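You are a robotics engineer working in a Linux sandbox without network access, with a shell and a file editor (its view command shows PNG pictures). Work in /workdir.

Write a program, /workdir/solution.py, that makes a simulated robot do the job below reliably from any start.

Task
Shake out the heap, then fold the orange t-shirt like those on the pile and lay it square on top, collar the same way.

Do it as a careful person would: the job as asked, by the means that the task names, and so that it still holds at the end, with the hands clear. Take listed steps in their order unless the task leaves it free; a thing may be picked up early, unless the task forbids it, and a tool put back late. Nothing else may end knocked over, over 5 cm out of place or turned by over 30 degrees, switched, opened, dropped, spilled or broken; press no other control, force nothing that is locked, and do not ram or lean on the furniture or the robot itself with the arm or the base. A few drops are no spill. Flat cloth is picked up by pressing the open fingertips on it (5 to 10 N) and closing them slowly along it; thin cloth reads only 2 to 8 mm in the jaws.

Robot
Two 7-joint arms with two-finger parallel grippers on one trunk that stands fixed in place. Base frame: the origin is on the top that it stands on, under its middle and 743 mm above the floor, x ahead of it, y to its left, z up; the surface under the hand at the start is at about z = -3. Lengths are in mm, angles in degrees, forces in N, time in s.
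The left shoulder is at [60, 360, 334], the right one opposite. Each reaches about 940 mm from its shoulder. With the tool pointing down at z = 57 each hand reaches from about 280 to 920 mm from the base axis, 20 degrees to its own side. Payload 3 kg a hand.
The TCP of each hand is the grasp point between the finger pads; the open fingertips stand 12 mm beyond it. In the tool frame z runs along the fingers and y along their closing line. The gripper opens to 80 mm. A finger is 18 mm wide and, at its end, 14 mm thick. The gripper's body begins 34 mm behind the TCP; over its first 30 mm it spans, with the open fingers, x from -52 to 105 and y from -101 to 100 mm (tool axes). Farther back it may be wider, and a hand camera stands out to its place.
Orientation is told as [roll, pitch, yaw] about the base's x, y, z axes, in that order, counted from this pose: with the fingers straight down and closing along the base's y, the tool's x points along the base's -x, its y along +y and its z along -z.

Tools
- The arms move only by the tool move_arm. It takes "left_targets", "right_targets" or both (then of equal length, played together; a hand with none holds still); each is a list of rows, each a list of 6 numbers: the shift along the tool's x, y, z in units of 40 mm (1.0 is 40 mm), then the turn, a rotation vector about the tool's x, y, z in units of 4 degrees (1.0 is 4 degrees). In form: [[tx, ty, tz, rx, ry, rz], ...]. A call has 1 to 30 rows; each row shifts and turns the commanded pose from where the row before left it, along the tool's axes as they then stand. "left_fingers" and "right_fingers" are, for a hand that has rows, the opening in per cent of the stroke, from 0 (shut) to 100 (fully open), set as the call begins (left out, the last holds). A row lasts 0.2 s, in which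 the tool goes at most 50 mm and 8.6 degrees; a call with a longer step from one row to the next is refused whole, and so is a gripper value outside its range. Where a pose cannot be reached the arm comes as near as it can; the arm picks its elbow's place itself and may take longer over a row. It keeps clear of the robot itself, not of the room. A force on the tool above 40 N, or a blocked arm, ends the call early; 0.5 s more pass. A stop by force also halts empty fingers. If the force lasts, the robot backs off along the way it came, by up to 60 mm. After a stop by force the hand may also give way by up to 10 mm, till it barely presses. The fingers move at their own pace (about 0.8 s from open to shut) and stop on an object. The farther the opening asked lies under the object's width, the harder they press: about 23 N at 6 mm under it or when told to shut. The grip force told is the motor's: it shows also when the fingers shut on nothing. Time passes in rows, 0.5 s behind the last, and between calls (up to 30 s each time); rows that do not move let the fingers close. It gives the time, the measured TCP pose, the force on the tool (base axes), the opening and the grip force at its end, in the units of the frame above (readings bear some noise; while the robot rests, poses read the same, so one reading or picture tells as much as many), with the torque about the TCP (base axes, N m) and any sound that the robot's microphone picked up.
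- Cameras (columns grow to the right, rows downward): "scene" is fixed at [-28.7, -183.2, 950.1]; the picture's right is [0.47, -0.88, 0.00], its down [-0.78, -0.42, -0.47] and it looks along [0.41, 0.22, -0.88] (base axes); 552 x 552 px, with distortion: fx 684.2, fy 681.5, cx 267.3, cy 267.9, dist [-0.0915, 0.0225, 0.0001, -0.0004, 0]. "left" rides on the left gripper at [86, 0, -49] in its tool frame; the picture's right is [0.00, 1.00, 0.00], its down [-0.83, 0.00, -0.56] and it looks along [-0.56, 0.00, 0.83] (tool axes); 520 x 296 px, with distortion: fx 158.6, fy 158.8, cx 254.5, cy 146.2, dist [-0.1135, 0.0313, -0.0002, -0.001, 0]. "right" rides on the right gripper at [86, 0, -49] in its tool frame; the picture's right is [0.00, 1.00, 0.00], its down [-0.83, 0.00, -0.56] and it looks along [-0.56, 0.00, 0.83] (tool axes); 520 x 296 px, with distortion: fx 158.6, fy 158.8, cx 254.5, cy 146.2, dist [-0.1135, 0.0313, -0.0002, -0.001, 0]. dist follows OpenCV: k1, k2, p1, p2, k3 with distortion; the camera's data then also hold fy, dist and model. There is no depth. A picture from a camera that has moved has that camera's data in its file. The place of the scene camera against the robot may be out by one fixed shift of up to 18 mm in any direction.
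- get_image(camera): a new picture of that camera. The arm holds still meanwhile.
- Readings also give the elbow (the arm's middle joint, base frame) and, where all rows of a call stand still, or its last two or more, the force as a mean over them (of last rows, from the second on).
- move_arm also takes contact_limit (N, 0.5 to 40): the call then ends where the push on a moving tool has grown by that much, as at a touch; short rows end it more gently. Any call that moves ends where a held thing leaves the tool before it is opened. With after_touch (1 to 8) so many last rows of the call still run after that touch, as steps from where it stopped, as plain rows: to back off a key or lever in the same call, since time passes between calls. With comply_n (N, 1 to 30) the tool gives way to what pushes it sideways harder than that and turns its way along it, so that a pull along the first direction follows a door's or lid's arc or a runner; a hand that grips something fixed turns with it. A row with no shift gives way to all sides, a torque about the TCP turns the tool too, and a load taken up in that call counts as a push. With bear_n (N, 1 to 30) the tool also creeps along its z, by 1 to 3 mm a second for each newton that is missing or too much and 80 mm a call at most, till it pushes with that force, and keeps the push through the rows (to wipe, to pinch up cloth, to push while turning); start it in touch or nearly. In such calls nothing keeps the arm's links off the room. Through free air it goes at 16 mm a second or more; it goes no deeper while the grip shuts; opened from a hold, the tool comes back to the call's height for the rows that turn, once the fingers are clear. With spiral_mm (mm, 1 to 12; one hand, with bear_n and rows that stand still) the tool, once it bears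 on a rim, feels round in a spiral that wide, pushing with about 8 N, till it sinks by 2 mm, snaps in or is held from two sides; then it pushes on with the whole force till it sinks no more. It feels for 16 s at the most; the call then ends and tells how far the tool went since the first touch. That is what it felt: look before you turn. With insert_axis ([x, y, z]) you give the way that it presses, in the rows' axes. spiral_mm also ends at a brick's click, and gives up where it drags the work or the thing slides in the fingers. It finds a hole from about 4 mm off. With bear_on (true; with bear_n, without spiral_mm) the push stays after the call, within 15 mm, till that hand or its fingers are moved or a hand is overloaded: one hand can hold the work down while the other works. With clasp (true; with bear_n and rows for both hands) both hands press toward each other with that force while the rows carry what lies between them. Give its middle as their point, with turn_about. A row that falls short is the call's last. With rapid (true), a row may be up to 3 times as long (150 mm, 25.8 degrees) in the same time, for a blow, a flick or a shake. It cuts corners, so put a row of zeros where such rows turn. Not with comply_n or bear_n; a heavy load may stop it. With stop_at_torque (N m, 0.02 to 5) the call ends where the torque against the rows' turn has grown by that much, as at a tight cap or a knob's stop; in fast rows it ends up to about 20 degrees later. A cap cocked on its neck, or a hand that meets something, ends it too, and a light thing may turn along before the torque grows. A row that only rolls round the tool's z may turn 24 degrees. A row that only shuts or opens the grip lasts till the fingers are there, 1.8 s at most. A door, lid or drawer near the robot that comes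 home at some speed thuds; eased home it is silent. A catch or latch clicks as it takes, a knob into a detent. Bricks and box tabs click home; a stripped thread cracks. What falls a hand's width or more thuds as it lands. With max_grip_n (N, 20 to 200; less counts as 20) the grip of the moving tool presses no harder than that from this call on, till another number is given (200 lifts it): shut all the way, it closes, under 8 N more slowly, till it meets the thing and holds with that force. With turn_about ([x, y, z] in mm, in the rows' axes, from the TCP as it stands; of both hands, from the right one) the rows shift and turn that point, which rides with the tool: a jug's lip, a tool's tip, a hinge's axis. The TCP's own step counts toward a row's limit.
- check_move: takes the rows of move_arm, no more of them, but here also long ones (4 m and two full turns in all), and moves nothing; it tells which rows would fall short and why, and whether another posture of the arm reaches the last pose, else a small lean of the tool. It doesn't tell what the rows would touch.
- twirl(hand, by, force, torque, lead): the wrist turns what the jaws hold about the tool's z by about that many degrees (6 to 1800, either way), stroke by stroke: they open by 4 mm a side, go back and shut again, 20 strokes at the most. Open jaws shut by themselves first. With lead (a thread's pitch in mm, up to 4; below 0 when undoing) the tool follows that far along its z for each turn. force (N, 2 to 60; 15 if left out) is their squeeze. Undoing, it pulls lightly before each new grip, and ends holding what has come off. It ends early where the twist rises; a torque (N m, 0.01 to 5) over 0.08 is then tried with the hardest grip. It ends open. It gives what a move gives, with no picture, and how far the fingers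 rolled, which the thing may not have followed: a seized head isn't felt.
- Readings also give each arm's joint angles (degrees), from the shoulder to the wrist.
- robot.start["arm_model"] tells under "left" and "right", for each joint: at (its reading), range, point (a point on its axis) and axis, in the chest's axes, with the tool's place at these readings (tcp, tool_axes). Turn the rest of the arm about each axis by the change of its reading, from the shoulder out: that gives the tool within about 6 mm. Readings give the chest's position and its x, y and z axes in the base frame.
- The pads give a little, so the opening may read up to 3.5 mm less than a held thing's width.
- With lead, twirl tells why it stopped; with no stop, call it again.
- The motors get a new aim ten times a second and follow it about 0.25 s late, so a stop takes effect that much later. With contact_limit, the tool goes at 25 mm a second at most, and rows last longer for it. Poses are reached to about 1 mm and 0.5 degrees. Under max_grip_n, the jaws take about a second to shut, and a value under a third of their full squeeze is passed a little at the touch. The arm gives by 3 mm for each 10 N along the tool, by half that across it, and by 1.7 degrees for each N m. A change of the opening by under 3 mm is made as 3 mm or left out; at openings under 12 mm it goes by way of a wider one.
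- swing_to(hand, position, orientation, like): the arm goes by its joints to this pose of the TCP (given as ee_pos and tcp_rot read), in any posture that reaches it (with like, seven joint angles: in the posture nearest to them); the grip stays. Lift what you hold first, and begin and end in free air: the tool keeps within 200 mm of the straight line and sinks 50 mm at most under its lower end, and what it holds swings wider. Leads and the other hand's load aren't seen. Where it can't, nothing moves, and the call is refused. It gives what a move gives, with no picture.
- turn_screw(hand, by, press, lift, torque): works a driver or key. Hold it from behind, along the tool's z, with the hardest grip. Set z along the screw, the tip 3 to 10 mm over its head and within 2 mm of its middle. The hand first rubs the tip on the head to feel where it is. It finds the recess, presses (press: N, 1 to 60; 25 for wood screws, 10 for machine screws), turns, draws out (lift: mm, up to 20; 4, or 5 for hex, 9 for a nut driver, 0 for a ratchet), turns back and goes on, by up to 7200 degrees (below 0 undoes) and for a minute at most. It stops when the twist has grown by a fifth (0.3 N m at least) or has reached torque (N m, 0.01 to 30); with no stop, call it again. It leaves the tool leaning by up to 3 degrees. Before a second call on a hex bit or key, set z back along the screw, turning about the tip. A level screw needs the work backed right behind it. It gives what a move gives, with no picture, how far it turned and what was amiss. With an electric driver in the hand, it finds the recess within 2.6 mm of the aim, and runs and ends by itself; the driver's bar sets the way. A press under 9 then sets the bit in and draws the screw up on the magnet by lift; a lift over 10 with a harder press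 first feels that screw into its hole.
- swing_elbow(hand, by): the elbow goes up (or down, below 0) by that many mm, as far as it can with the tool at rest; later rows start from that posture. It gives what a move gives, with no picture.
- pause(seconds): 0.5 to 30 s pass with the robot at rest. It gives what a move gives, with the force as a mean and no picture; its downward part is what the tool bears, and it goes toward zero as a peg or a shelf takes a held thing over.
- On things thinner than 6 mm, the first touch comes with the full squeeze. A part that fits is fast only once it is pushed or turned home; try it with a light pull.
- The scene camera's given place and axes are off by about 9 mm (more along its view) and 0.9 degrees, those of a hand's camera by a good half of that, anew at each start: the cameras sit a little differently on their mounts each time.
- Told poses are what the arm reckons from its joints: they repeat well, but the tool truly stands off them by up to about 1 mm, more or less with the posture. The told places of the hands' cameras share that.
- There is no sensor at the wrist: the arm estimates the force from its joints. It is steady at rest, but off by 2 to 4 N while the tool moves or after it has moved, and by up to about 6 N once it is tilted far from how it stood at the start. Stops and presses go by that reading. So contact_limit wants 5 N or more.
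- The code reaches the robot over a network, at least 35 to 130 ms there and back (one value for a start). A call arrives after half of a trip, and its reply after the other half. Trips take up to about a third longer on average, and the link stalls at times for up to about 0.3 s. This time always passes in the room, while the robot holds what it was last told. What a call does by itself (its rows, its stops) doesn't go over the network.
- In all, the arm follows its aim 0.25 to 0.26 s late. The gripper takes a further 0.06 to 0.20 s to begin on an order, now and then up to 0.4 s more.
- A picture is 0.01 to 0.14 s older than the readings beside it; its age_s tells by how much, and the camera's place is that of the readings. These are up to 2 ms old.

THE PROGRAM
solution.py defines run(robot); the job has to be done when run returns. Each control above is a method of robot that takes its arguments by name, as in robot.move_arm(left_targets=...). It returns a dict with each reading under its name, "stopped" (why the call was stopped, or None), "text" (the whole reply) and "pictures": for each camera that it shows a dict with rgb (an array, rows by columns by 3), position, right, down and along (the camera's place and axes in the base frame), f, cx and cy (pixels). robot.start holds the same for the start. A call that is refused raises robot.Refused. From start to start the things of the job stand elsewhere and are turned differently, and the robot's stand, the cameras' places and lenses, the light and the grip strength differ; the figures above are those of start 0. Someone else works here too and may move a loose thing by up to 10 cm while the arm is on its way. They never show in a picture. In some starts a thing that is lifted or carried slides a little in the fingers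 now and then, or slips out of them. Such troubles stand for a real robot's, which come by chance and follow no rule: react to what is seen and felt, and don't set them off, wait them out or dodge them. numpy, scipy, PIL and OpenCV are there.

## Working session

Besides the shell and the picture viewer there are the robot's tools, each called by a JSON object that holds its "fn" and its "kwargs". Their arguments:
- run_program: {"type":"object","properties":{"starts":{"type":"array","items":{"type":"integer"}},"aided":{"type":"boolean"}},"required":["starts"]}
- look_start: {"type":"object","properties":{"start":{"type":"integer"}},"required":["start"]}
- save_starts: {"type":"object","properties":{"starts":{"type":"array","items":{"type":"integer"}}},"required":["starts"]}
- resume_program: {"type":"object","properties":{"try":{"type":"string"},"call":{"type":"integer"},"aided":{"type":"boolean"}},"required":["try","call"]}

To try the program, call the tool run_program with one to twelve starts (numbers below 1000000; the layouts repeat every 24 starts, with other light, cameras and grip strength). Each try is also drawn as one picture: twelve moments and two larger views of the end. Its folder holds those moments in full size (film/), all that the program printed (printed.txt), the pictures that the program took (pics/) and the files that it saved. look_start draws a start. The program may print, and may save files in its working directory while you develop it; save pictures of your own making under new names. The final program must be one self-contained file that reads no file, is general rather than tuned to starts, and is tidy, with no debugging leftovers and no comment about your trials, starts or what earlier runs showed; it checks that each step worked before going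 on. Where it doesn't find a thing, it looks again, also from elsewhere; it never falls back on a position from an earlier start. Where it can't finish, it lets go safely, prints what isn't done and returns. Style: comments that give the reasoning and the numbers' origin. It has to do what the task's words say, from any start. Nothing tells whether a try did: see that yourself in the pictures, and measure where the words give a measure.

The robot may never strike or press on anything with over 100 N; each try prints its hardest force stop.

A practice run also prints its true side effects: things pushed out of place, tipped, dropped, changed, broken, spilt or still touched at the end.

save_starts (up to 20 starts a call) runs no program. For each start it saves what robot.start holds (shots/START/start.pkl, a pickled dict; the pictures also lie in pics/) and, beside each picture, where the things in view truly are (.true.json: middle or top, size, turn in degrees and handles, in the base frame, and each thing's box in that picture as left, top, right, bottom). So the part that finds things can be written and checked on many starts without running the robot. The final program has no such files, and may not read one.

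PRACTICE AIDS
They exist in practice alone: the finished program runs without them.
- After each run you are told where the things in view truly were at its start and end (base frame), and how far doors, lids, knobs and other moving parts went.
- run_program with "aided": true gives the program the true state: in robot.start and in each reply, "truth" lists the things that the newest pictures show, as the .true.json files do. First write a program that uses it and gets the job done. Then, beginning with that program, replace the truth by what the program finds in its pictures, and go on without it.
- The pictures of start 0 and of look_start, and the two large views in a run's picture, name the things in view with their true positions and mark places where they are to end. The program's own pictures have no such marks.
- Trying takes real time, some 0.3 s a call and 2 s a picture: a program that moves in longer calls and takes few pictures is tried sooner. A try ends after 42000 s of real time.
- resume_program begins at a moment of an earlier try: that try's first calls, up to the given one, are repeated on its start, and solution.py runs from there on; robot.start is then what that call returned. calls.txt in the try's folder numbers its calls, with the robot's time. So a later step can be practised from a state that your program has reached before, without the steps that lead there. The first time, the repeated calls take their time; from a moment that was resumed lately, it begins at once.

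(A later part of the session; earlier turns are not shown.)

View /workdir/view/a.jpg

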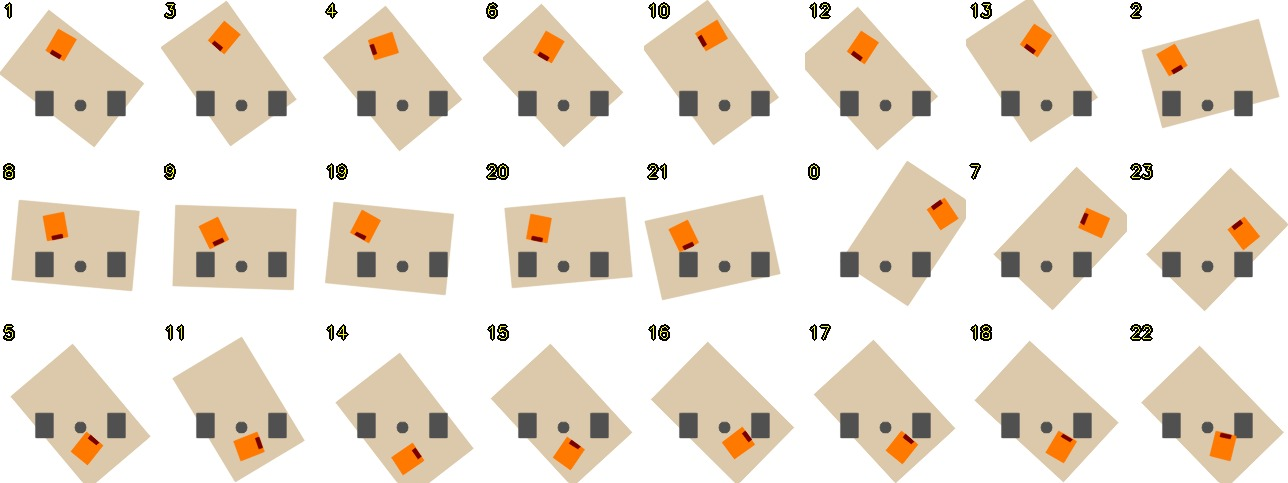

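```bash
cd /workdir && for s in 352 347; do echo "== $s"; a=$(grep -n "QUAD" runs/043_start$s/log.txt | head -1 | cut -d: -f1); n=$(grep -n "carry>pinch" runs/043_start$s/log.txt | head -1 | cut -d: -f1); sed -n "$a,${n}p" runs/043_start$s/log.txt | grep -E "eased -?[0-9]+ \[\]|READY|CHECK|SETBACK|FAIL|stopped.*force on|STACK" | sed -E 's/F\[[^]]*\] //g; s/, approached as far as the arm can://; s/\{.*//' | cut -c1-175 | awk '{k=$2; if(k=="SETBACK"&&p==k) next; p=k; print}' | head -44; done; grep -h "stopped" runs/043_start347/log.txt | grep -v "as was asked" | cut -c1-300
```

```text
== 352
[2531s] eased 0 [] ['left'] [0. 0. 0.] fingl@0=144 farl@0=153 jointL@0=153
[2552s] READY -25 ['left'] fingl@0=144 farl@0=153 jointL@0=153
[2603s] t=558.9 press>touch 27 None 
[2670s] STACK (array([1.5, 0.6]), 1.3164255139414536) (array([243.7, 855.3]), 2.344943923716471) 860.3839047350855
[2705s] eased -31 [] ['right', 'left'] [14.8 26.4 10.1] arms@5=-11 pilel@9=-3 mastL@9=2
[2730s] CHECK left hand would fall short: row 11, 12, 13, 14 (row 11: the arm would meet the other arm; short by 59.0 mm and 9.0 degrees; another posture of the arm reaches th
[2731s] eased -89 [] ['right', 'left'] [15.5 35.7 15.6] arms@5=-14 mastL@9=1 pilel@8=1
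[2735s] CHECK left hand would fall short: row 11, 12 (row 11: the arm would meet the other arm; short by 66.0 mm and 12.0 degrees; another posture of the arm reaches the last 
[2737s] eased -45 [] ['right', 'left'] [ 8.5 22.6 20.6] arms@6=-6 mastL@6=8 jointR@5=10
[2748s] CHECK left hand would fall short: row 16, 17 (row 16: the arm would meet the other arm; short by 8.0 mm and 8.0 degrees; another posture of the arm reaches the last po
[2749s] eased -102 [] ['right', 'left'] [ 6.6 19.4 17.5] arms@6=-7 mastL@9=9 jointR@5=30
[2753s] CHECK left hand would fall short: row 16 (row 16: the arm would meet the other arm; short by 8.0 mm and 8.0 degrees; another posture of the arm reaches the last pose) 
[2755s] eased -21 [] ['right', 'left'] [39.4 60.2 52.2] arms@6=1 jointR@6=6 mastL@10=7
[2803s] READY -55 ['right', 'left'] arms@6=1 jointR@6=6 mastL@9=7
[2855s] t=731.5 press>touch 27 None 
[2873s] t=733.0 press>touch 13 None 
== 347
[1893s] eased -34 [] ['right', 'left'] [10.7 39.3 13.6] farr@3=8 jointR@3=8 mastL@7=9
[1920s] CHECK left hand would fall short: row 7, 8, 14, 15 (row 7: the arm would meet the other arm; short by 32.0 mm and 9.0 degrees; no clear posture reaches the last pose f
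[1923s] eased -71 [] ['right', 'left'] [29.8 55.6 54.3] mastL@7=8 jointL@8=28 arms@8=29
[1928s] CHECK left hand would fall short: row 8, 9, 20, 22 (row 8: the arm would meet the other arm; short by 70.0 mm and 33.0 degrees; no clear posture reaches the last pose 
[1981s] eased -44 [] ['right', 'left'] [ 2.2 20.2 24.2] arms@4=-20 mastL@8=1 jointL@7=12
[2004s] CHECK left hand would fall short: row 6, 7, 13, 21, 22, 23, 24 (row 6: the arm would meet the other arm; short by 46.0 mm and 11.0 degrees; another posture of the arm 
[2005s] eased -98 [] ['right', 'left'] [ 7.7 17.9 22.7] arms@4=-3 mastL@7=3 mastR@4=29
[2010s] CHECK left hand would fall short: row 8 (row 8: the arm would meet the other arm; short by 48.0 mm and 16.0 degrees; another posture of the arm reaches the last pose) 
[2013s] eased -38 [] ['right', 'left'] [30.9 36.5 48.4] arms@4=-21 mastL@6=4 jointR@5=11
[2018s] CHECK left hand would fall short: row 8, 9 (row 8: the arm would meet the other arm; short by 135.0 mm and 20.0 degrees; another posture of the arm reaches the last po
[2020s] eased -86 [] ['right', 'left'] [27.4 18.2 51.1] arms@4=-20 mastL@6=14 jointR@5=31
[2025s] CHECK left hand would fall short: row 7, 8, 13, 14, 15 (row 7: the arm would meet the other arm; short by 60.0 mm and 5.0 degrees; no clear posture reaches the last po
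[2028s] eased -55 [] ['right', 'left'] [52.1 26.7 36. ] mastL@5=-20 arms@4=-19 pilel@9=5
[2040s] CHECK left hand would fall short: row 9 (row 9: the arm would meet the robot's body; short by 99.0 mm and 10.0 degrees; another posture of the arm reaches the last pos
[2041s] eased -94 [] ['right', 'left'] [54.4 31.9 47.2] arms@5=-12 mastL@4=29 pilel@10=36
[2047s] CHECK left hand would fall short: row 13 (row 13: the arm would meet the other arm; short by 17.0 mm and 11.0 degrees; another posture of the arm reaches the last pose
[2047s] eased -71 [] ['right', 'left'] [ 4.5 22.4 27.1] arms@4=-49 mastL@8=-6 mastR@4=7
[2048s] eased -91 [] ['right', 'left'] [32.  64.1 31.1] mastR@4=-9 arms@3=9 mastL@7=12
[2059s] CHECK left hand would fall short: row 8, 14, 17 (row 8: the arm would meet the other arm; short by 37.0 mm and 11.0 degrees; no clear posture reaches the last pose fro
[2113s] eased -23 [] ['right', 'left'] [ 5.6 18.8 17.6] piler@9=-5 jointL@7=18 mastL@7=23
[2133s] CHECK left hand would fall short: row 21, 22 (row 21: the arm would meet the other arm; short by 8.0 mm and 6.0 degrees; another posture of the arm reaches the last po
[2135s] eased -69 [] ['right', 'left'] [15.5 43.5 54.7] arms@4=5 piler@9=14 mastL@7=22
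[2140s] CHECK left hand would fall short: row 8 (row 8: the arm would meet the other arm; short by 79.0 mm and 18.0 degrees; no clear posture reaches the last pose from here; 
[2142s] eased -31 [] ['right', 'left'] [10.3 47.8 33.5] arms@4=6 mastL@6=14 jointR@5=16
[2146s] CHECK left hand would fall short: row 8 (row 8: the arm would meet the other arm; short by 52.0 mm and 9.0 degrees; another posture of the arm reaches the last pose) 
[2147s] eased -59 [] ['right', 'left'] [10.6 41.2 29.9] arms@6=21 mastL@8=31 jointR@5=43
[2153s] CHECK left hand would fall short: row 9, 14 (row 9: the arm would meet the other arm; short by 71.0 mm and 15.0 degrees; no clear posture reaches the last pose from he
[2153s] eased -58 [] ['right', 'left'] [ 1.6 40.9 35. ] arms@4=-28 mastL@8=2 jointL@7=24
[2155s] eased -82 [] ['right', 'left'] [20.9 38.  47.3] arms@4=-10 mastL@7=17 farr@3=35
[2161s] CHECK left hand would fall short: row 20, 21, 22 (row 20: the arm would meet the robot's body; short by 22.0 mm and 14.0 degrees; no clear posture reaches the last pos
[2162s] eased 0 [] ['right'] [0.7 3.4 0. ] jointR@6=15 farr@0=108 arms@0=137
[2169s] READY -50 ['right'] jointR@6=15 farr@0=106 arms@0=142
[2223s] t=597.7 press>touch 27 None 
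[2594s] STACK (array([-15.4,  -2.6]), 25.606367928488623) (array([-39.7, 679. ]), 36.918744211216904) 772.6031202441782
[2622s] eased -3 [] ['right', 'left'] [ 6.5 24.9  7.2] pilel@8=-0 arms@7=14 mastL@8=14
[2644s] CHECK left hand would fall short: row 22 (row 22: the arm would meet the other arm; short by 43.0 mm and 15.0 degrees; another posture of the arm reaches the last pose
[2646s] eased -59 [] ['right', 'left'] [15.8 28.9 16. ] pilel@8=-13 mastL@10=14 arms@6=18
[2648s] eased -4 [] ['right', 'left'] [ 6.9 24.4  6. ] pilel@8=-1 mastL@8=14 arms@7=14
[2656s] CHECK left hand would fall short: row 21 (row 21: the arm would meet the other arm; short by 35.0 mm and 12.0 degrees; another posture of the arm reaches the last pose
[2658s] eased -60 [] ['right', 'left'] [17.5 28.5 13.5] pilel@8=-16 mastL@10=14 arms@6=18
[2659s] eased -3 [] ['right', 'left'] [ 6.6 25.9  7.5] pilel@8=1 arms@7=14 mastL@7=14
[2666s] CHECK left hand would fall short: row 21 (row 21: the arm would meet the other arm; short by 34.0 mm and 11.0 degrees; another posture of the arm reaches the last pose
[2669s] eased -62 [] ['right', 'left'] [16.7 25.5 18.4] pilel@8=-11 mastL@7=6 arms@6=21
[2684s] FAIL a move was refused: row 1 steps farther than a row can; nothing moved 
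[3308s] swing right [-232.7  -89.7  200.   150.    17.     0. ] 908.8 [121.6, -49.2, 13.6, 153.8, -34.4, 67.1, -2.7] stopped (right hand): the force on the tool passed its limit at 60 N (the readings are from after the stop) (hand on the robot's body); the commanded pose is now the measured one
[3309s] swing right [-241.8 -123.7  200.   180.    17.     0. ] 909.5 [121.6, -49.3, 13.6, 153.9, -34.4, 67.0, -2.8] stopped (right hand): the arm was blocked (hand on the robot's body); the commanded pose is now the measured one
```

```bash
cd /workdir && n=$(grep -n "at 60 N" runs/043_start347/log.txt | head -1 | cut -d: -f1); sed -n "$((n-9)),$((n+3))p" runs/043_start347/log.txt | sed -E 's/F\[[^]]*\] //g' | cut -c1-230; grep -h "passed its limit\|was blocked" runs/04[123]_start*/log.txt | grep -v FAIL | sed -E 's/\(the readings[^)]*\)//; s/; the commanded.*//' | cut -c1-220; grep -B3 -A3 "steps farther" runs/043_start347/log.txt | cut -c1-250 | head -5
```

```text
[3167s] t=871.0 carry>bear 25 None   r:[-241.2, -184.8, 181.7, 26.5, 13.5, -21.8] w6.1 J[ 58 -61  79 148] l:[-82.6, -117.7, 181.6, -125.7, -50.5, -65.3] w6.1 J[ 73  25  12 122]
[3253s] t=878.7 bring_nearer>carry 30 None   r:[-292.0, -64.5, 61.8, 29.4, 3.4, -19.9] w6.2 J[ 29 -70 104 125] l:[-144.1, -98.5, 141.4, -160.9, -56.7, -48.8] w5.8 J[ 44  49  54 117]
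[3271s] t=880.0 bring_nearer>carry 4 None   r:[-294.5, -61.3, 57.8, 29.8, 0.9, -20.7] w6.6 J[ 29 -71 105 123] l:[-149.0, -102.7, 142.9, -165.3, -62.0, -45.4] w5.8 J[ 40  55  59 117]
[3291s] t=883.2 carry>release 13 32   r:[-308.9, -29.5, 112.2, 31.6, -5.1, -17.0] w32.5 J[ 29 -72  98 119] l:[-145.4, -103.1, 181.1, -170.7, -62.6, -36.7] w31.7 J[ 35  50  64 121]
[3295s] t=889.7 bring_nearer>carry 30 None   r:[-228.3, -219.4, 216.6, 20.8, 20.1, -33.6] w32.5 J[ 59 -56  73 149] l:[-67.4, -152.8, 216.8, -160.3, -47.3, -11.7] w31.7 J[ 18  29  77 135]
[3300s] t=896.3 bring_nearer>carry 30 None   r:[-190.2, -250.7, 382.2, 37.5, 6.3, -36.1] w32.5 J[ 71 -58  53 135] l:[-30.9, -181.7, 381.2, -185.7, -33.8, 23.1] w31.7 J[-23  23 121 133]
[3302s] t=899.6 bring_nearer>carry 14 None   r:[97.6, -88.1, 447.7, 30.8, -20.9, 8.4] w32.5 J[ 61 -71  18 157] l:[239.7, 14.9, 447.9, -147.7, -16.1, 3.9] w31.7 J[-75  44 143 136]
[3306s] swing left [400. 480. 400.   0.   0.   0.] 905.3 [-18.7, -36.0, -0.6, 142.7, -0.4, 73.3, -19.0] None
[3307s] swing right [  50. -150.  480.   87.    0.    0.] 906.9 [89.7, -63.6, 1.6, 145.1, 1.3, 98.3, 3.7] None
[3308s] swing right [-232.7  -89.7  200.   150.    17.     0. ] 908.8 [121.6, -49.2, 13.6, 153.8, -34.4, 67.1, -2.7] stopped (right hand): the force on the tool passed its limit at 60 N (the readings are from after the stop) (hand
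[3309s] swing right [-241.8 -123.7  200.   180.    17.     0. ] 909.5 [121.6, -49.3, 13.6, 153.9, -34.4, 67.0, -2.8] stopped (right hand): the arm was blocked (hand on the robot's body); the commanded pose is now the measured one
[3310s] swing right [-241.8 -123.7  240.   180.    17.     0. ] 911.3 [134.2, -13.0, 11.7, 145.6, -8.0, 61.8, -29.8] None
[3311s] t=912.8 inspect>scan 2 80   r:[-241.8, -123.7, 240.0, 180.2, 16.8, 0.2] w80.0 J[134 -13  11 145]
[2402s] t=381.3 fold>bear 16 None  stopped in row 6 (left hand): the arm was blocked (arm near the other arm)
[545s] t=106.6 press>touch 9 None {'contact_limit': 6} stopped in row 3 (left hand): the force on the tool passed its limit at 40 N (the readings l:[403.1, 351.1, 6.4, -99.8, 0.0, 0.0] F[0.1, 0.2, 0.7] w50.0 J[  1  20   
[18s] swing right [-246.  -80.  280.  180.   17.    0.] 18.6 [113.0, -48.3, 2.5, 136.1, 5.2, 90.1, -6.8] stopped (right hand): the arm was blocked (arm near the robot's body)
[2378s] t=381.8 release>rise 4 None  stopped in row 4 (left hand): the arm was blocked (arm near the other arm)
[2423s] swing right [303.9 290.1 124.1  21.7 -13.   -4.5] 588.8 [62.8, 30.4, 0.3, 106.8, 1.6, 48.9, 24.2] stopped (left hand): the force on the tool passed its limit at 40 N 
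[2424s] swing right [303.9 290.1 124.1  26.   -4.5  -4.5] 589.9 [62.0, 29.9, 0.6, 107.3, 1.7, 48.6, 22.9] stopped (left hand): the arm was blocked (arm near the other arm)
[2525s] t=426.4 shake_and_lay>rise 4 None  stopped in row 1 (left hand): the arm was blocked (arm near the other arm)
[3308s] swing right [-232.7  -89.7  200.   150.    17.     0. ] 908.8 [121.6, -49.2, 13.6, 153.8, -34.4, 67.1, -2.7] stopped (right hand): the force on the tool passed its limit at 60 N  (hand on the robot's body)
[3309s] swing right [-241.8 -123.7  200.   180.    17.     0. ] 909.5 [121.6, -49.3, 13.6, 153.9, -34.4, 67.0, -2.8] stopped (right hand): the arm was blocked (hand on the robot's body)
[3336s] t=777.0 bring_nearer>carry 30 None  stopped in row 2 (left hand): the arm was blocked (arm near the other arm)
[2678s] t=711.6 get_ready>rehearse 30 None   r:[-78.8, -156.1, 392.9, 48.5, -7.8, -4.3] F[-0.4, -0.3, 2.3] w79.7 J[ 78 -73  34 154] l:[75.5, -77.7, 391.8, 22.1, 28.6, -0.2] F[2.9, 0.9, 1.7] w79.7 J[ 55 -26  19 137]
[2684s] t=719.2 get_ready>rehearse 30 None   r:[-275.3, -92.1, 118.5, 37.2, -2.9, -15.3] F[-0.8, 0.1, 2.5] w79.7 J[121  10  19 139] l:[-108.2, -61.5, 147.4, 20.5, 27.3, 49.6] F[3.0, 0.1, 4.0] w79.7 J[ 69  25  28 122]
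[2684s] t=719.2 get_ready>rehearse 2 None   r:[-275.3, -92.1, 118.5, 37.2, -2.9, -15.3] F[-0.8, 0.1, 2.5] w79.7 J[121  10  19 139] l:[-108.2, -61.5, 147.4, 20.5, 27.3, 49.6] F[3.0, 0.1, 4.0] w79.7 J[ 69  25  28 122]
[2684s] FAIL a move was refused: row 1 steps farther than a row can; nothing moved {'right': array([-288.6,  -55.7,   81.7,   33.4,   -1.7,  -12.6]), 'left': array([-120.2,  -38.3,  122. ,   14.2,   25.9,   60.3])} t: 719.2 | left_ee_pos: [-108.2, -6
[2688s] t=725.8 rehearse>retrace 30 None   r:[-225.7, -231.8, 365.0, 47.7, 4.8, -19.4] F[-0.6, 0.0, 1.9] w79.7 J[130 -33  17 142] l:[-60.7, -171.7, 365.0, 9.5, 39.9, -2.1] F[2.5, -0.2, 2.0] w79.7 J[ 61  -7  30 126]
```

```bash
cd /workdir && python3 - <<'E'
import pickle
s=pickle.load(open('shots/300/start.pkl','rb'))
m=s['arm_model']
for h in ('left','right'):
    print(h,{k:v for k,v in m[h].items() if k!='joints'})
    for j in m[h]['joints']: print(j)
E
ls runs/043_start347 | head -8; sed -n 30,32p runs/043_start347/calls.txt | cut -c1-200; wc -l dev/sim.py
```

```text
left {'at': [-17.73, -23.09, -0.23, 144.68, -0.13, 58.44, -17.89], 'range': [[-164.0, 164.0], [-99.0, 99.0], [-164.0, 164.0], [6.0, 174.0], [-164.0, 164.0], [-33.0, 179.0], [-209.0, 119.0]], 'point': [[60.0, 360.0, 0.0], [60.0, 360.0, 0.0], [-58.0, 322.2, 290.7], [14.1, 345.7, 323.1], [366.5, 459.6, 192.2], [366.5, 459.6, 192.2], [450.2, 486.6, 85.2]], 'axis': [[0.0, 0.0, -1.0], [-0.3046, 0.9525, 0.0], [0.3736, 0.1195, -0.9199], [-0.3081, 0.9514, -0.0016], [-0.8107, -0.2617, 0.5238], [-0.307, 0.9517, 0.0003], [0.0006, -0.0002, 1.0]], 'slides': [False, False, False, False, False, False, False], 'tcp': [450.1, 486.6, -14.8], 'tool_axes': [[-1.0, 0.0002, 0.0006], [0.0002, 1.0, 0.0002], [-0.0006, 0.0002, -1.0]]}
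calls.txt
film
film.png
log.txt
look01.pkl
look02.pkl
look03.pkl
look04.pkl
30 41.6 s move_arm
31 45.1 s move_arm
32 48.3 s move_arm
12 dev/sim.pyTraceback (most recent call last):
  File "<stdin>", line 6, in <module>
KeyError: 'joints'
```

```bash
cd /workdir && cat dev/t38.py; export OMP_NUM_THREADS=1 OPENBLAS_NUM_THREADS=1; python3 dev/t38.py 043
```

```text
import sys,re; sys.path.insert(0,'/workdir/dev')
from show import *
ims=[];names=[]
for dd in sorted(glob.glob(f'runs/{sys.argv[1]}_*')):
    T=open(dd+'/log.txt').read(); at=[m.start() for m in re.finditer('fold>release',T)]
    if len(at)<2: continue
    k=int(re.search(r'LOOK (\d+)',T[at[1]:])[1]); d=loadlook(f'{dd}/look{k:02d}.pkl'); c=find_cloth(d['V'],d['table'],d['z'],d['pile']); t=d['truth']['shirt']
    n=np.array(t['neck'][:2]); f=STRIP.fit(c,Frame(c.middle,angle_of(n-c.middle)).moved((-230,0)))
    print(dd[-3:],re.search('VARIANT (.*)',T)[1],[(int(c.edge_from(f,(x,0),(0,1))[1]),-int(c.edge_from(f,(x,0),(0,-1))[1])) for x in (25,120,230,340,425)],np.int32(f.to_local(n)),np.int32(f.to_local(np.array(t['own_corners'])[:,:2])).tolist())
    g=Grid((230,0),260,2.2); g.xy=f.to_base(g.xy); ims.append(topdown(d,g)[::-1,::-1][:,50:-50]); names.append(dd[-3:])
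tile(ims,10,'view/a.jpg',names)
341 0 [(78, 85), (97, 91), (102, 102), (102, 102), (100, 97)] [463  -7] [[21, 21], [20, 16], [356, -49], [363, 35]]
343 0 [(79, 69), (91, 89), (91, 100), (104, 103), (102, 102)] [469   3] [[37, 17], [27, 7], [337, -38], [378, 45]]
347 0 [(76, 74), (91, 90), (96, 99), (96, 95), (95, 99)] [465  -5] [[32, 18], [34, -23], [353, 13], [329, 33]]
351 0 [(77, 79), (91, 88), (100, 101), (99, 99), (96, 94)] [461   7] [[23, 33], [15, -5], [345, 21], [355, 49]]
352 0 [(91, 97), (96, 101), (99, 99), (101, 86), (99, 77)] [460  11] [[31, 0], [7, 39], [356, -58], [388, 58]]
357 0 [(81, 82), (90, 89), (98, 92), (98, 96), (98, 98)] [462 -12] [[10, 13], [20, -21], [366, -40], [380, 16]]
360 -5 [(79, 80), (92, 91), (97, 99), (88, 99), (78, 97)] [464  -1] [[30, 32], [15, 14], [336, -69], [374, 59]]
361 -5 [(76, 78), (87, 84), (99, 85), (100, 89), (101, 93)] [461  -9] [[22, 9], [23, -10], [374, -40], [343, -1]]
374 -5 [(78, 76), (90, 89), (96, 100), (103, 96), (99, 78)] [465  11] [[27, 21], [28, -18], [366, -62], [358, 53]]
378 -5 [(66, 80), (91, 89), (99, 96), (102, 100), (100, 102)] [467  -8] [[27, -17], [13, 4], [363, -51], [366, 34]]
382 -5 [(72, 80), (91, 88), (98, 93), (103, 98), (99, 103)] [465  -9] [[21, 4], [19, 14], [351, -41], [366, 40]]
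```

View /workdir/view/a.jpg

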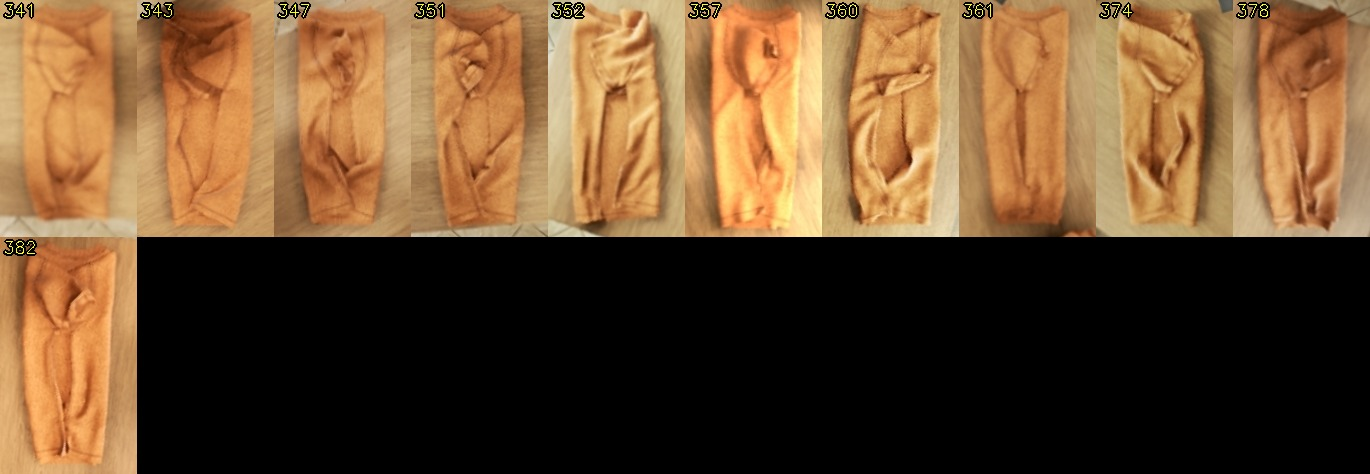

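```bash
cd /workdir && export OMP_NUM_THREADS=1 OPENBLAS_NUM_THREADS=1; sed -i 's/    return np.vstack(\[im\[::-1,::-1\],hm\[::-1,::-1\]\])/    return np.vstack([im[::-1,::-1],hm[::-1,::-1]][:int(os.environ.get("N",2))])/' dev/t37.py; N=1 S=370 python3 dev/t37.py 043 341:-2 351:-3 382:-1 347:-3; ls runs/043_start341/film
```

```text
00_0s.png
01_24s.png
02_50s.png
03_80s.png
04_107s.png
05_140s.png
06_184s.png
07_234s.png
08_297s.png
09_385s.png
10_483s.png
11_597s.png
```

View /workdir/view/a.jpg

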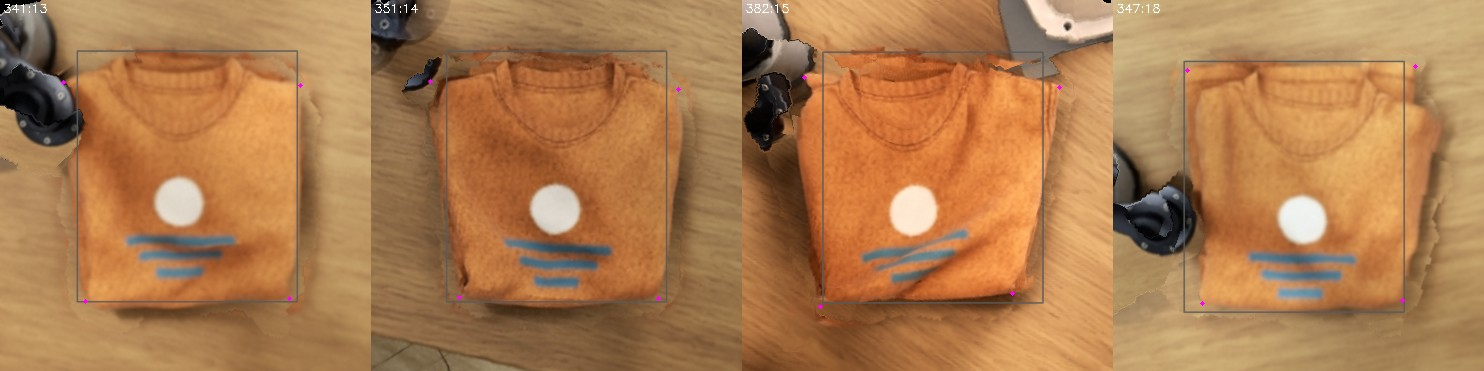

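```bash
cd /workdir && f(){ sed -E 's/F\[[^]]*\] //g; s/, approached as far as the arm can://' | grep -E "^\[" | cut -c1-210; }; n=$(grep -n "joint 1 at its end" runs/043_start369/log.txt | head -1 | cut -d: -f1); sed -n "$((n-8)),$((n+5))p" runs/043_start369/log.txt | f; echo; n=$(grep -n "SETBACK" runs/043_start382/log.txt | head -1 | cut -d: -f1); sed -n "$((n-14)),$((n+6))p" runs/043_start382/log.txt | f | grep -v "press\|swing"; grep -c SETBACK runs/043_*/log.txt | cut -c15- | tr '\n' ' '
```

```text
[1604s] t=310.9 shake_and_lay>bear 21 None   l:[253.2, 147.1, 508.1, -147.0, -0.2, 0.3] w4.4 J[ 46 -47   0 134] r:[14.5, -10.6, 510.7, 32.9, 7.7, -1.0] w3.4 J[ 27 -50  39 120]
[1604s] ELBOW right [27.0, -50.9, 39.4, 120.7, 33.0, 108.4, 28.5] [-146.0, -405.9, 583.0] [  67.6 -464.   643.9] [ 14.5 -10.6 510.7  32.9   7.7  -1. ]
[1617s] elbow 312.6 [70.0, -35.0, 16.3, 123.2, 14.6, 96.3, 51.1] [-1.0, -461.2, 638.1] [ 15.4 -10.2 510.2  32.8   7.7  -1.1] None
[1624s] t=313.4 stretch>bear 1 None   l:[260.5, 150.0, 511.1, -147.1, -0.2, 0.2] w4.4 J[ 46 -47   0 133] r:[8.6, -14.1, 511.3, 33.1, 11.2, 0.2] w3.4 J[ 70 -34  15 123]
[1630s] t=314.2 stretch>bear 1 None   l:[266.6, 153.7, 510.2, -147.1, -0.3, 0.3] w4.4 J[ 46 -47   0 133] r:[2.6, -17.8, 510.1, 33.1, 11.1, 0.1] w3.4 J[ 70 -35  15 123]
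[1636s] t=314.9 stretch>bear 1 None   l:[273.2, 157.7, 510.5, -147.1, -0.6, 0.2] w4.4 J[ 46 -46  -1 133] r:[-4.1, -22.8, 511.2, 32.5, 10.9, 0.2] w3.4 J[ 70 -36  16 124]
[1655s] t=317.1 shake_and_lay>bear 8 None   l:[269.5, 155.4, 510.2, -147.0, -0.5, 0.2] w4.4 J[ 46 -46  -1 133] r:[-1.3, -18.5, 509.9, 33.1, 11.1, -0.2] w3.4 J[ 71 -35  15 123]
[1696s] t=322.0 shake_and_lay>bear 27 None   l:[444.5, -110.4, 172.5, -146.5, -1.0, 0.4] w4.4 J[163 -78 -91 108] r:[182.5, -295.7, 160.6, 32.1, 51.1, 2.1] w3.4 J[ 47 -16 -21 168]
[1696s] SETBACK  row 15 (row 15: joint 1 at its end (1 is at the shoulder); short by 18.0 mm and 0.0 degrees)
[1696s] ELBOW left [163.9, -78.3, -91.4, 108.6, -78.7, 84.1, -54.8] [380.9, 366.9, 395.9] [182.6 211.7 598.4] [ 444.5 -110.4  172.5 -146.5   -1.     0.4]
[1703s] elbow 322.9 [163.9, -77.3, -91.9, 108.7, -78.0, 83.4, -54.8] [379.9, 366.8, 401.0] [ 444.3 -110.3  172.8 -146.5   -1.     0.4] None

[1684s] SEE (array([-2.5,  1.4]), -0.6995877579509511) flaw 14.28656525767866
[1684s] FOLD [ 301.2 -127.  -309.1] 10.574342601373928 farr@0=11 jointR@0=11 mastL@6=20
[1684s] eased -1 [] ['right', 'left'] [0.4 6.3 0. ] farr@0=14 jointR@0=14 mastL@6=20
[1690s] t=370.2 get_ready>approach 2 None   r:[650.3, 171.0, 122.2, 140.5, -1.2, -4.5] w79.9 J[39 58  3 59] l:[519.6, 273.1, 122.7, -39.0, -13.0, -1.7] w79.5 J[ -6   8  18 149]
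[1690s] READY 11 ['right', 'left'] farr@0=14 jointR@0=14 mastL@6=18
[1757s] t=377.6 fold>pinch 2 0 {'max_grip_n': 20}  r:[643.4, 163.0, 15.9, 140.4, -1.6, -4.1] w2.6 J[39 67  4 58] l:[512.6, 264.0, 13.6, -39.3, -13.2, -1.1] w5.2 J[ -6  29  19 146]
[1773s] t=378.9 pinch>stay 1 None   r:[643.4, 162.9, 16.0, 140.4, -1.5, -4.2] w2.2 J[39 67  4 58] l:[512.5, 264.1, 13.7, -39.4, -13.3, -1.0] w4.8 J[ -7  29  19 146]
[1848s] t=384.7 fold>bear 23 None   r:[361.6, -184.8, 30.0, 141.1, -13.0, -0.2] w2.2 J[ 16  15  14 157] l:[235.6, -77.1, 30.1, -38.9, -13.0, -0.2] w4.4 J[-94 -26 163 146]
[1868s] t=386.1 fold>release 10 18   r:[356.9, -190.1, 31.0, 140.7, -13.4, 0.9] w18.1 J[ 17  14  13 158] l:[233.5, -79.3, 30.3, -38.9, -12.9, -0.2] w18.5 J[-94 -26 163 146]
[1868s] SETBACK  row 2 (row 2: joint 3 at its end (1 is at the shoulder); short by 4.0 mm and 0.0 degrees)
[1881s] t=387.3 fold>release 28 18   r:[354.9, -193.2, 31.8, 141.2, -13.4, 0.8] w18.1 J[ 16  14  13 158] l:[229.9, -81.6, 31.4, -38.8, -13.0, -0.7] w18.5 J[-94 -26 163 146]
[1881s] SETBACK  row 3 (row 3: joint 3 at its end (1 is at the shoulder); short by 4.0 mm and 0.0 degrees)
341/log.txt:0 343/log.txt:0 347/log.txt:0 351/log.txt:5 352/log.txt:1 357/log.txt:0 360/log.txt:0 361/log.txt:0 369/log.txt:14 374/log.txt:0 378/log.txt:22 382/log.txt:3 
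```

```bash
cd /workdir
cat dev/ed.py; cat dev/sim.py; cat dev/simhook.py | head -60; cat dev/fake.py | head -70; sed -n 1,60p src/10_base.py
```

```text
def sub(f,a,b):
    s=open(f).read(); assert a in s,(f,a); open(f,'w').write(s.replace(a,b))
def between(f,a,b,new):
    s=open(f).read(); i=s.index(a); j=s.index(b,i) if b else len(s); open(f,'w').write(s[:i]+new+s[j:])
B,A,V,S,P,J=['/workdir/src/'+n+'.py' for n in ('10_base','20_arms','30_vision','35_shirt','40_plan','50_job')]
R='/workdir/src/37_relief.py'
# offline: kinematic robot + idealised cloth, to test the planners on all layouts
import sys,os,time,pickle; sys.path.insert(0,'/workdir/dev')
from fake import Fake
import numpy as np
def go(n):
    os.makedirs(f'/tmp/f_start{n}',exist_ok=True); os.chdir(f'/tmp/f_start{n}')
    src=open('/workdir/dev/sol.py').read()+open('/workdir/dev/hook.py').read()+open('/workdir/dev/simhook.py').read()
    open('s.py','w').write(src); g={}; exec(compile(src,f'/tmp/f_start{n}/s.py','exec'),g); t=time.time(); g['run'](Fake(int(n)%24))
    return '%s %ds '%(n,time.time()-t)+' '.join(g['OUT'])
if __name__=='__main__':
    from multiprocessing import Pool
    for r in Pool(2).imap(go,sys.argv[1:]): print(r)

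TR=[]; OUT=[]; ST={}; RNG=np.random.default_rng(startno())
def print(*a): OUT.append('<'+' '.join(map(str,a)).split(':')[-1][:30]+'>') if 'is folded and lies' not in a[0] else 0
_log=log
def log(*a):
    _log(*a)
    if a[0]=='READY': OUT.append(traceback.extract_stack()[-4].name[:2]+str(a[1]))
def dump(s): pass
def _survey(self):
    to,ta,po,pa=pickle.load(open('/workdir/dev/lay.pkl','rb'))[startno()%24]
    self.table=Frame(to,ta); self.room=Room(self.table,Frame(po,pa)); self.last_seen=np.array([300.,0]); self.cameras={h:None for h in HANDS}
    import json; c=json.load(open(f'/workdir/shots/{startno()%24}/pics/000_scene.true.json'))['things'][0]['centre'][:2]
    ST.update(pts=c+Grid((0,0),90,3).xy.reshape(-1,2),front=False)
Job.survey=_survey; View=lambda *a:None; Job.check_pile=lambda *a:None
find_print=lambda v,z,g,r:g.moved(RNG.normal(size=2)*3,RNG.normal())
def _lk(self,spot,closely=False):
    self.view_closely(spot) if closely else self.view_widely(spot)
    g=Grid(self.table.origin,760,3); m=np.zeros(g.shape,bool); m[tuple(np.int32(g.index(ST['pts']).round()).T)]=1; m=~opened(~m,3)
    ot=depth_in_box(self.table.to_local(g.xy),TABLE_SIZE); m&=ot>-5; c=Cloth(g,m,m*1.,ot); c.shows_print=lambda:ST['front']; TR.append(('c',c.edge)); pickle.dump(TR,open('tr.pkl','wb')); return c
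Job.look=_lk
def pts(shape): return shape.grid.xy[shape.depth_map>0]
_see=Job.see
def _see2(self,shape,guess): ST.update(pts=guess.to_base(pts(shape)),front=False); return _see(self,shape,guess)
Job.see=_see2
_sl=Job.shake_and_lay
def _sl2(self,ways,opening):
    _sl(self,ways,opening); W=list(ways.values()); m=np.mean(W,0); f=Frame(m[-2,:2],angle_of(m[-1,:2]-m[-2,:2])); OUT[-1]={60:'T',50:'E',40:'G'}[opening]+OUT[-1][2:]
    if opening==60:
        s=Shape(np.array([[15,10],[-380,90],[-530,RNG.uniform(-60,60)],[-400,-90],[15,-10.]])); ST.update(pts=f.to_base(pts(s)),front=False); return
    if opening==50:
        a,b=np.array([[345,-250],[345,250.]]) if RNG.random()<.25 else np.array([[10,167],[350,-250.]])[::RNG.choice([1,-1])]
        if (FLAT.middle-a)@heading(angle_of(a-b)-90)>0: a,b=a*MIRROR,b*MIRROR
        ST['front']=RNG.random()<.5
    else:
        W.sort(key=lambda w:-f.to_local(w[-2,:2])[1]); P=pts(FLAT); P=P[(FLAT.depth(P)<24)&((abs(P[:,1])>120)&(abs(P[:,0]-180)>130))]
        a,b=(P[norm(ST['lie'].place(P)-w[0,:2]).argmin()] for w in W)
        if (FLAT.middle-a)@heading(angle_of(a-b)-90)>0: a,b=a*MIRROR,b*MIRROR; ST['front']=not ST['front']
        OUT[-1]+='hds'[int(a[0]>200)+int(b[0]>200)]
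    t=angle_of(a-b)-90; t=t if opening==50 or OUT[-1][-1]!='d' else 95*np.sign(wrap(t)); fr=f.moved(*Frame((a+b)/2,t).offset_of(Frame((0,0),0)))
    ST['lie']=Lie([*fr.to_base(FLAT.middle),fr.angle,t,(a-FLAT.middle)@heading(t) if opening==50 else 999]); ST['pts']=ST['lie'].place(pts(FLAT))
Job.shake_and_lay=_sl2

_gr=Job.get_ready
def get_ready(self,*a,**k):
    w=_gr(self,*a,**k)
    if w: TR.append(('w',w))
    return w
Job.get_ready=get_ready
def _insp(self,spot):
    self.scan(spot); g=ST['guess'].moved(RNG.normal(size=2)*3,RNG.normal()); ST['k']=ST.get('k',0)+(misplacement(g,self.room.pile)<45)
    G=Grid(spot,260,2.5); o=PACKET.outline.copy(); o[0]+=(10,15) if ST['k']==1 else 0; o[3]+=(10,-12) if 0<ST['k']<3 else 0
    m=G.fill(g.to_base(o)); return Cloth(G,m,m*1.,m+99.),g
Job.inspect=_insp
def _keep(f):
    def g(*a,**k):
        r=f(*a,**k)
        if r: ST['guess']=r
        return r
    return g
for n in ('fold_up','bring_nearer','pull'): setattr(Job,n,_keep(getattr(Job,n)))
# kinematic stand-in for the robot, to catch errors offline
import sys,pickle,numpy as np
from scipy.spatial.transform import Rotation as Rot
sys.path.insert(0,'/workdir/dev')
from geo import *
class Fake:
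    class Refused(Exception): pass
    def __init__(s,n):
        s.start=pickle.load(open(f'/workdir/shots/{n}/start.pkl','rb')); s.r=dict(s.start); P=survey(n)
        s.pics={'left':[P[i] for i in (0,2,4)],'right':[P[i] for i in (1,3,5)]}; s.k={'left':0,'right':0}
    def get_image(s,camera):
        import os
        if camera=='scene': return {'pictures':s.start['pictures']}
        if os.environ.get('LOOK'): return {'pictures':{camera:pickle.load(open('/workdir/runs/'+os.environ['LOOK'],'rb'))['views'][camera=='right'][0]}}
        k=s.k[camera]; s.k[camera]+=1
        return {'pictures':{camera:s.pics[camera][k if k<3 else 0]}}
    def check_move(s,**a): return {'text':'every row is in reach'}
    def swing_elbow(s,hand,by): return s.r
    def swing_to(s,hand,position,orientation,like):
        r=s.r=dict(s.r); r[hand+'_ee_pos']=position; r[hand+'_tcp_rot']=orientation; return r
    def move_arm(s,**a):
        r=s.r=dict(s.r); D=np.diag([-1.,1,-1]); lim=3 if a.get('rapid') else 1
        for h in('left','right'):
            if h+'_targets' not in a: continue
            p=np.array(r[h+'_ee_pos']); R=Rot.from_euler('xyz',r[h+'_tcp_rot'],degrees=True).as_matrix()@D
            for row in np.array(a[h+'_targets'],float):
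                if np.linalg.norm(row[:3])*40>50*lim or np.linalg.norm(row[3:])*4>8.6*lim: raise s.Refused(str(row))
                p=p+R@row[:3]*40; R=R@Rot.from_rotvec(row[3:]*4,degrees=True).as_matrix()
            n=len(a[h+'_targets']); p[2]=max(p[2],11)
            r[h+'_ee_pos']=p.round(1).tolist(); r[h+'_tcp_rot']=Rot.from_matrix(R@D).as_euler('xyz',degrees=True).tolist()
            r[h+'_contact_force']=[0,0,7*(p[2]<12)]
            if h+'_fingers' in a: r[h+'_gripper_width']=max(4,a[h+'_fingers']*.8)
        r['t']=round(r['t']+n*.2+.6,1)
        return r
if __name__=='__main__':
    import os,time
    for n in sys.argv[1:]:
        os.makedirs(f'/tmp/f_start{n}',exist_ok=True); os.chdir(f'/tmp/f_start{n}')
        g={}; exec(compile(open('/workdir/solution.py').read(),'/workdir/solution.py','exec'),g); t=time.time(); print(n,end=' '); g['run'](Fake(int(n)%24)); print(round(time.time()-t,1))
"""Shake out a crumpled t-shirt, fold it like those on the pile and lay it on top.

Lengths are in mm, angles in degrees, forces in N; places are in the base frame.
"""
import contextlib
import functools
import itertools

import cv2
import numpy as np
from scipy import ndimage, optimize
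from scipy.sparse import csgraph
from scipy.spatial.transform import Rotation

HANDS = ("left", "right")
SIDE = {"left": 1, "right": -1}
OTHER = {"left": "right", "right": "left"}


class Trouble(Exception):
    """A step did not work; the job looks at the shirt again and goes on from there."""


# ---------------------------------------------------------------- plane geometry

def norm(v):
    return np.linalg.norm(v, axis=-1)


def unit(v):
    v = np.asarray(v, float)
    return v / np.maximum(norm(v), 1e-9)[..., None]


def heading(angle):
    return np.stack([np.cos(np.radians(angle)), np.sin(np.radians(angle))], -1)


def angle_of(v):
    return np.degrees(np.arctan2(v[..., 1], v[..., 0]))


def wrap(angle):
    return (angle + 180) % 360 - 180


def left_of(v):
    return np.stack([-v[..., 1], v[..., 0]], -1)


def box(x0, x1, y0, y1):
    return np.array([[x0, y0], [x1, y0], [x1, y1], [x0, y1]], float)


def outline_points(polygon, spacing):
    """Points at even spacing round a closed polygon."""
    ring = np.vstack([polygon, polygon[:1]])
    run = np.concatenate([[0], np.cumsum(norm(np.diff(ring, axis=0)))])
    marks = np.arange(0, run[-1], spacing)
    return np.stack([np.interp(marks, run, ring[:, k]) for k in (0, 1)], -1)
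```

```bash
cd /workdir && cat > dev/fk.py <<'E'
import sys,re,glob,pickle; sys.path.insert(0,'/workdir/dev')
from sol import *
M=pickle.load(open('/workdir/shots/300/start.pkl','rb'))['arm_model']
def fk(h,q):
    m=M[h]; P=np.array(m['point']+[m['tcp']]); A=np.array(m['axis']); T=np.array(m['tool_axes']).T
    for i in range(7):
        R=Rotation.from_rotvec(unit(A[i])*(q[i]-m['at'][i]),degrees=True).as_matrix()
        P[i+1:]=(P[i+1:]-P[i])@R.T+P[i]; A[i+1:]=A[i+1:]@R.T; T=R@T
    return P+(0,0,334),A,T
def swings(pat):
    for f in glob.glob(pat):
        for m in re.finditer(r'swing (left|right) \[([^\]]*)\] [\d.]+ \[([^\]]*)\] None',open(f).read()):
            yield m[1],np.array(m[2].split(),float),np.array(m[3].split(','),float)
E
cat > dev/t41.py <<'E'
from fk import *
np.set_printoptions(precision=0,suppress=True,linewidth=200)
def ew(hand,poses,n):
    along_tool, shoulder = tool_axes(poses)[..., 2], SHOULDER[hand]
    flange = poses[..., :3] - HAND_LENGTH * along_tool
    back = unit((shoulder - flange) * [1, 1, 0]) + 0.3 * UP
    for _ in range(n):
        wrist = flange + WRIST_OFFSET * unit(back - along_tool * (back * along_tool).sum(-1, keepdims=True))
        span, out = norm(wrist - shoulder)[..., None], unit(wrist - shoulder)
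        foot = (span ** 2 + UPPER_ARM ** 2 - FOREARM ** 2) / (2 * span)
        rise = np.sqrt(np.maximum(UPPER_ARM ** 2 - foot ** 2, 0)); up=unit(UP - out * out[..., 2:])
        slope=np.arctan2(rise,span-foot)+np.radians(12.1)
        back=np.sin(slope)*up-np.cos(slope)*out
    return shoulder + foot * out + rise * up, wrist,back
rows=[]
for h,g,q in swings('/workdir/runs/04[23]*/log.txt'):
    P,A,T=fk(h,q); e,w,b=ew(h,g,3); n=unit(np.cross(UP,w-SHOULDER[h])); a6=unit(np.cross(T[:,2],-b))
    a6*=np.sign(a6@n); j5=np.degrees(np.arctan2(np.cross(n,a6)@b,n@a6))
    rows.append([h=='left',g[4],g[5],q[1],q[2],q[4],j5,norm(P[7]-g[:3])]+[norm(x-y) for n in (1,2,3) for x,y in zip(ew(h,g,n),(P[3],P[4]))])
R=np.array(rows); print(len(R),np.percentile(R[:,7:],[50,90,99],axis=0)); print(R[np.argsort(-abs(R[:,4]))][:60:5]); print(M['right']['axis'],M['right']['at'])
E
python3 dev/t41.py
```

```text
2425 [[ 1.  3.  2.  4.  2.  3.  1.]
 [ 1. 15. 12. 16.  8. 15.  4.]
 [ 2. 30. 33. 37. 28. 33. 11.]]
[[  0. -21.  -4. -58.  95.  47.  26.   1. 301.  59. 306.  80. 305.  76.]
 [  1.  23.  28.  -2.  36. -48. -49.   1.   6.  41.   8.  11.   5.   2.]
 [  0.  11.  -4. -12.  25.  27. -19.   0.  30.  23.  29.   5.  29.  10.]
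 [  0. -12.  -4.  -5.  24. -28.  42.   1.   6.  27.  20.  35.  10.   8.]
 [  0.  12.   4.  -5.  22. -30.  43.   1.   5.  29.  19.  34.   9.  10.]
 [  1. -13.   4.  12.  22.  19.  28.   1.  18.  15.  29.  15.  26.   8.]
 [  1.  33.   4.  44.  22.  22.  39.   2.  46.   7.  55.  17.  53.  13.]
 [  1. -21. -27.  -2. -21.  37.  38.   0.   1.  26.   5.   6.   4.   1.]
 [  1. -14.   4.   7.  20.  19.  22.   0.   9.  12.  14.   7.  13.   3.]
 [  1.  21.  -4.  19.  20.  24.  33.   1.  25.  16.  36.  16.  34.   9.]
 [  1. -20.   4.  18.  20.  23.  32.   1.  24.  16.  35.  14.  33.   8.]
 [  0.  13.   4.   2. -19. -35.  48.   0.   7.  36.  15.  37.   4.  24.]]
[[0.0, 0.0, 1.0], [-0.6136, 0.7896, 0.0], [0.2626, 0.2041, 0.9431], [-0.6702, 0.7417, 0.0261], [0.6987, 0.6424, -0.315], [-0.677, 0.736, -0.0005], [0.0005, -0.0002, -1.0]] [37.85, 19.43, 4.51, 88.99, -1.61, 71.63, 42.53]
```

```bash
cd /workdir && cat >> dev/fk.py <<'E'
def plays(pat,who=''):
    for f in sorted(glob.glob(pat)):
        for l in open(f):
            if '] t=' in l and re.search(who,l.split()[2]):
                for m in re.finditer(r'([lr]):\[([^\]]*)\] F\[[^\]]*\] w\S+ J\[([^\]]*)\]',l):
                    yield {'l':'left','r':'right'}[m[1]],np.array(m[2].split(','),float),np.array(m[3].split()+[0]*3,float)
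def swivel(h,P):
    out=unit(P[4]-SHOULDER[h]); up=unit(UP-out*out[2]); e=P[3]-SHOULDER[h]
    return np.degrees(np.arctan2(e@np.cross(up,out),e@up))*SIDE[h]
E
cat > dev/t42.py <<'E'
from fk import *
np.set_printoptions(precision=0,suppress=True,linewidth=200)
# is the drift that of a plain pseudo-inverse?  follow: swing -> next call
def track(h,q,g0,g1,W,n=30):
    q=q.copy(); g0=g0.copy(); g0[3]=g1[3]+wrap(g0[3]-g1[3])
    for s in np.linspace(0,1,n):
        g=g0+s*(g1-g0)
        for _ in range(2):
            P,A,T=fk(h,q); J=np.vstack([np.cross(A,P[7]-P[:7]).T/1000,A.T])
            e=np.append((g[:3]-P[7])/1000,Rotation.from_matrix(tool_axes(g)@T.T).as_rotvec())
            q+=np.degrees(W*(np.linalg.pinv(J*W)@e))
    return q
k=0
for f in sorted(glob.glob('/workdir/runs/043*/log.txt')):
    last={}
    for l in open(f):
        if m:=re.search(r'swing (left|right) \[([^\]]*)\] [\d.]+ \[([^\]]*)\] None',l): last[m[1]]=np.array(m[2].split(),float),np.array(m[3].split(','),float)
        elif '] t=' in l:
            for m in re.finditer(r'([lr]):\[([^\]]*)\] F\[[^\]]*\] w\S+ J\[([^\]]*)\]',l):
                h={'l':'left','r':'right'}[m[1]]; g=np.array(m[2].split(','),float); q=np.array(m[3].split(),float)
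                if h in last:
                    g0,q0=last.pop(h)
                    if abs(q0[2])>12 and norm(g-g0)>50 and (k:=k+1)<14:
                        p=track(h,q0,g0,g,np.ones(7)); print(h[0],q0,q,p[:4],'swivel',np.array([swivel(h,fk(h,np.append(x[:4],[0]*3))[0]) for x in (q0,q,p)]))
E
python3 dev/t42.py
```

```text
l [  57.    2.   15.  154.    4.   26. -124.] [ 59.  17.  10. 151.] [ 60.  18.  10. 152.] swivel [0. 3. 3.]
l [  57.    2.   15.  151.   21.   38. -142.] [ 56.  17.  15. 149.] [ 58.  18.  15. 149.] swivel [1. 4. 5.]
l [ 99.  18. -19. 134. -17.  19.  46.] [ 96.  34. -16. 130.] [ 97.  34. -17. 130.] swivel [ -6.  -9. -10.]
r [  26.   14.   15.  135.   19.   32. -124.] [  0.   5.  -6. 119.] [  1.   5.  -6. 119.] swivel [ 4. -1. -1.]
l [ 32.  -8.  18. 167. -22.  14.  41.] [51. 33. 13. 83.] [47. 35. 21. 84.] swivel [-2.  7. 12.]
r [  25.   14.   15.  135.   20.   32. -124.] [ 25.  27.  15. 133.] [ 26.  28.  15. 133.] swivel [4. 7. 7.]
l [ 32.  -7.  18. 167. -22.  14.  40.] [ 30.  16.  10. 154.] [ 30.  16.  10. 154.] swivel [-2.  3.  3.]
l [  -1.    2.  -18.  156.    2.   22. -109.] [ -9.  21.  -6. 151.] [ -9.  21.  -6. 152.] swivel [-0. -2. -2.]
l [ 15.  -9.  14. 166. -23.  34. -39.] [ 13.  16.   7. 158.] [ 14.  17.   7. 159.] swivel [-2.  2.  2.]
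l [ 17.  -6. -16. 163.  31.  34.  29.] [ 55. -26.  19. 137.] [ 51. -27.  23. 137.] swivel [  2. -10. -12.]
r [ 32. -58.  95. 138.  47.  59.  70.] [ 23. -60. 110. 136.] [ 23. -61. 110. 136.] swivel [-58. -56. -56.]
l [ 48. -11. -14. 166.  18.  40.  42.] [ 49.  13.  -8. 160.] [ 50.  13.  -9. 161.] swivel [ 3. -2. -2.]
l [ 44.   0.  19. 158.  -1.  22. -96.] [ 51.  18.   7. 155.] [ 52.  18.   7. 155.] swivel [0. 2. 2.]
```

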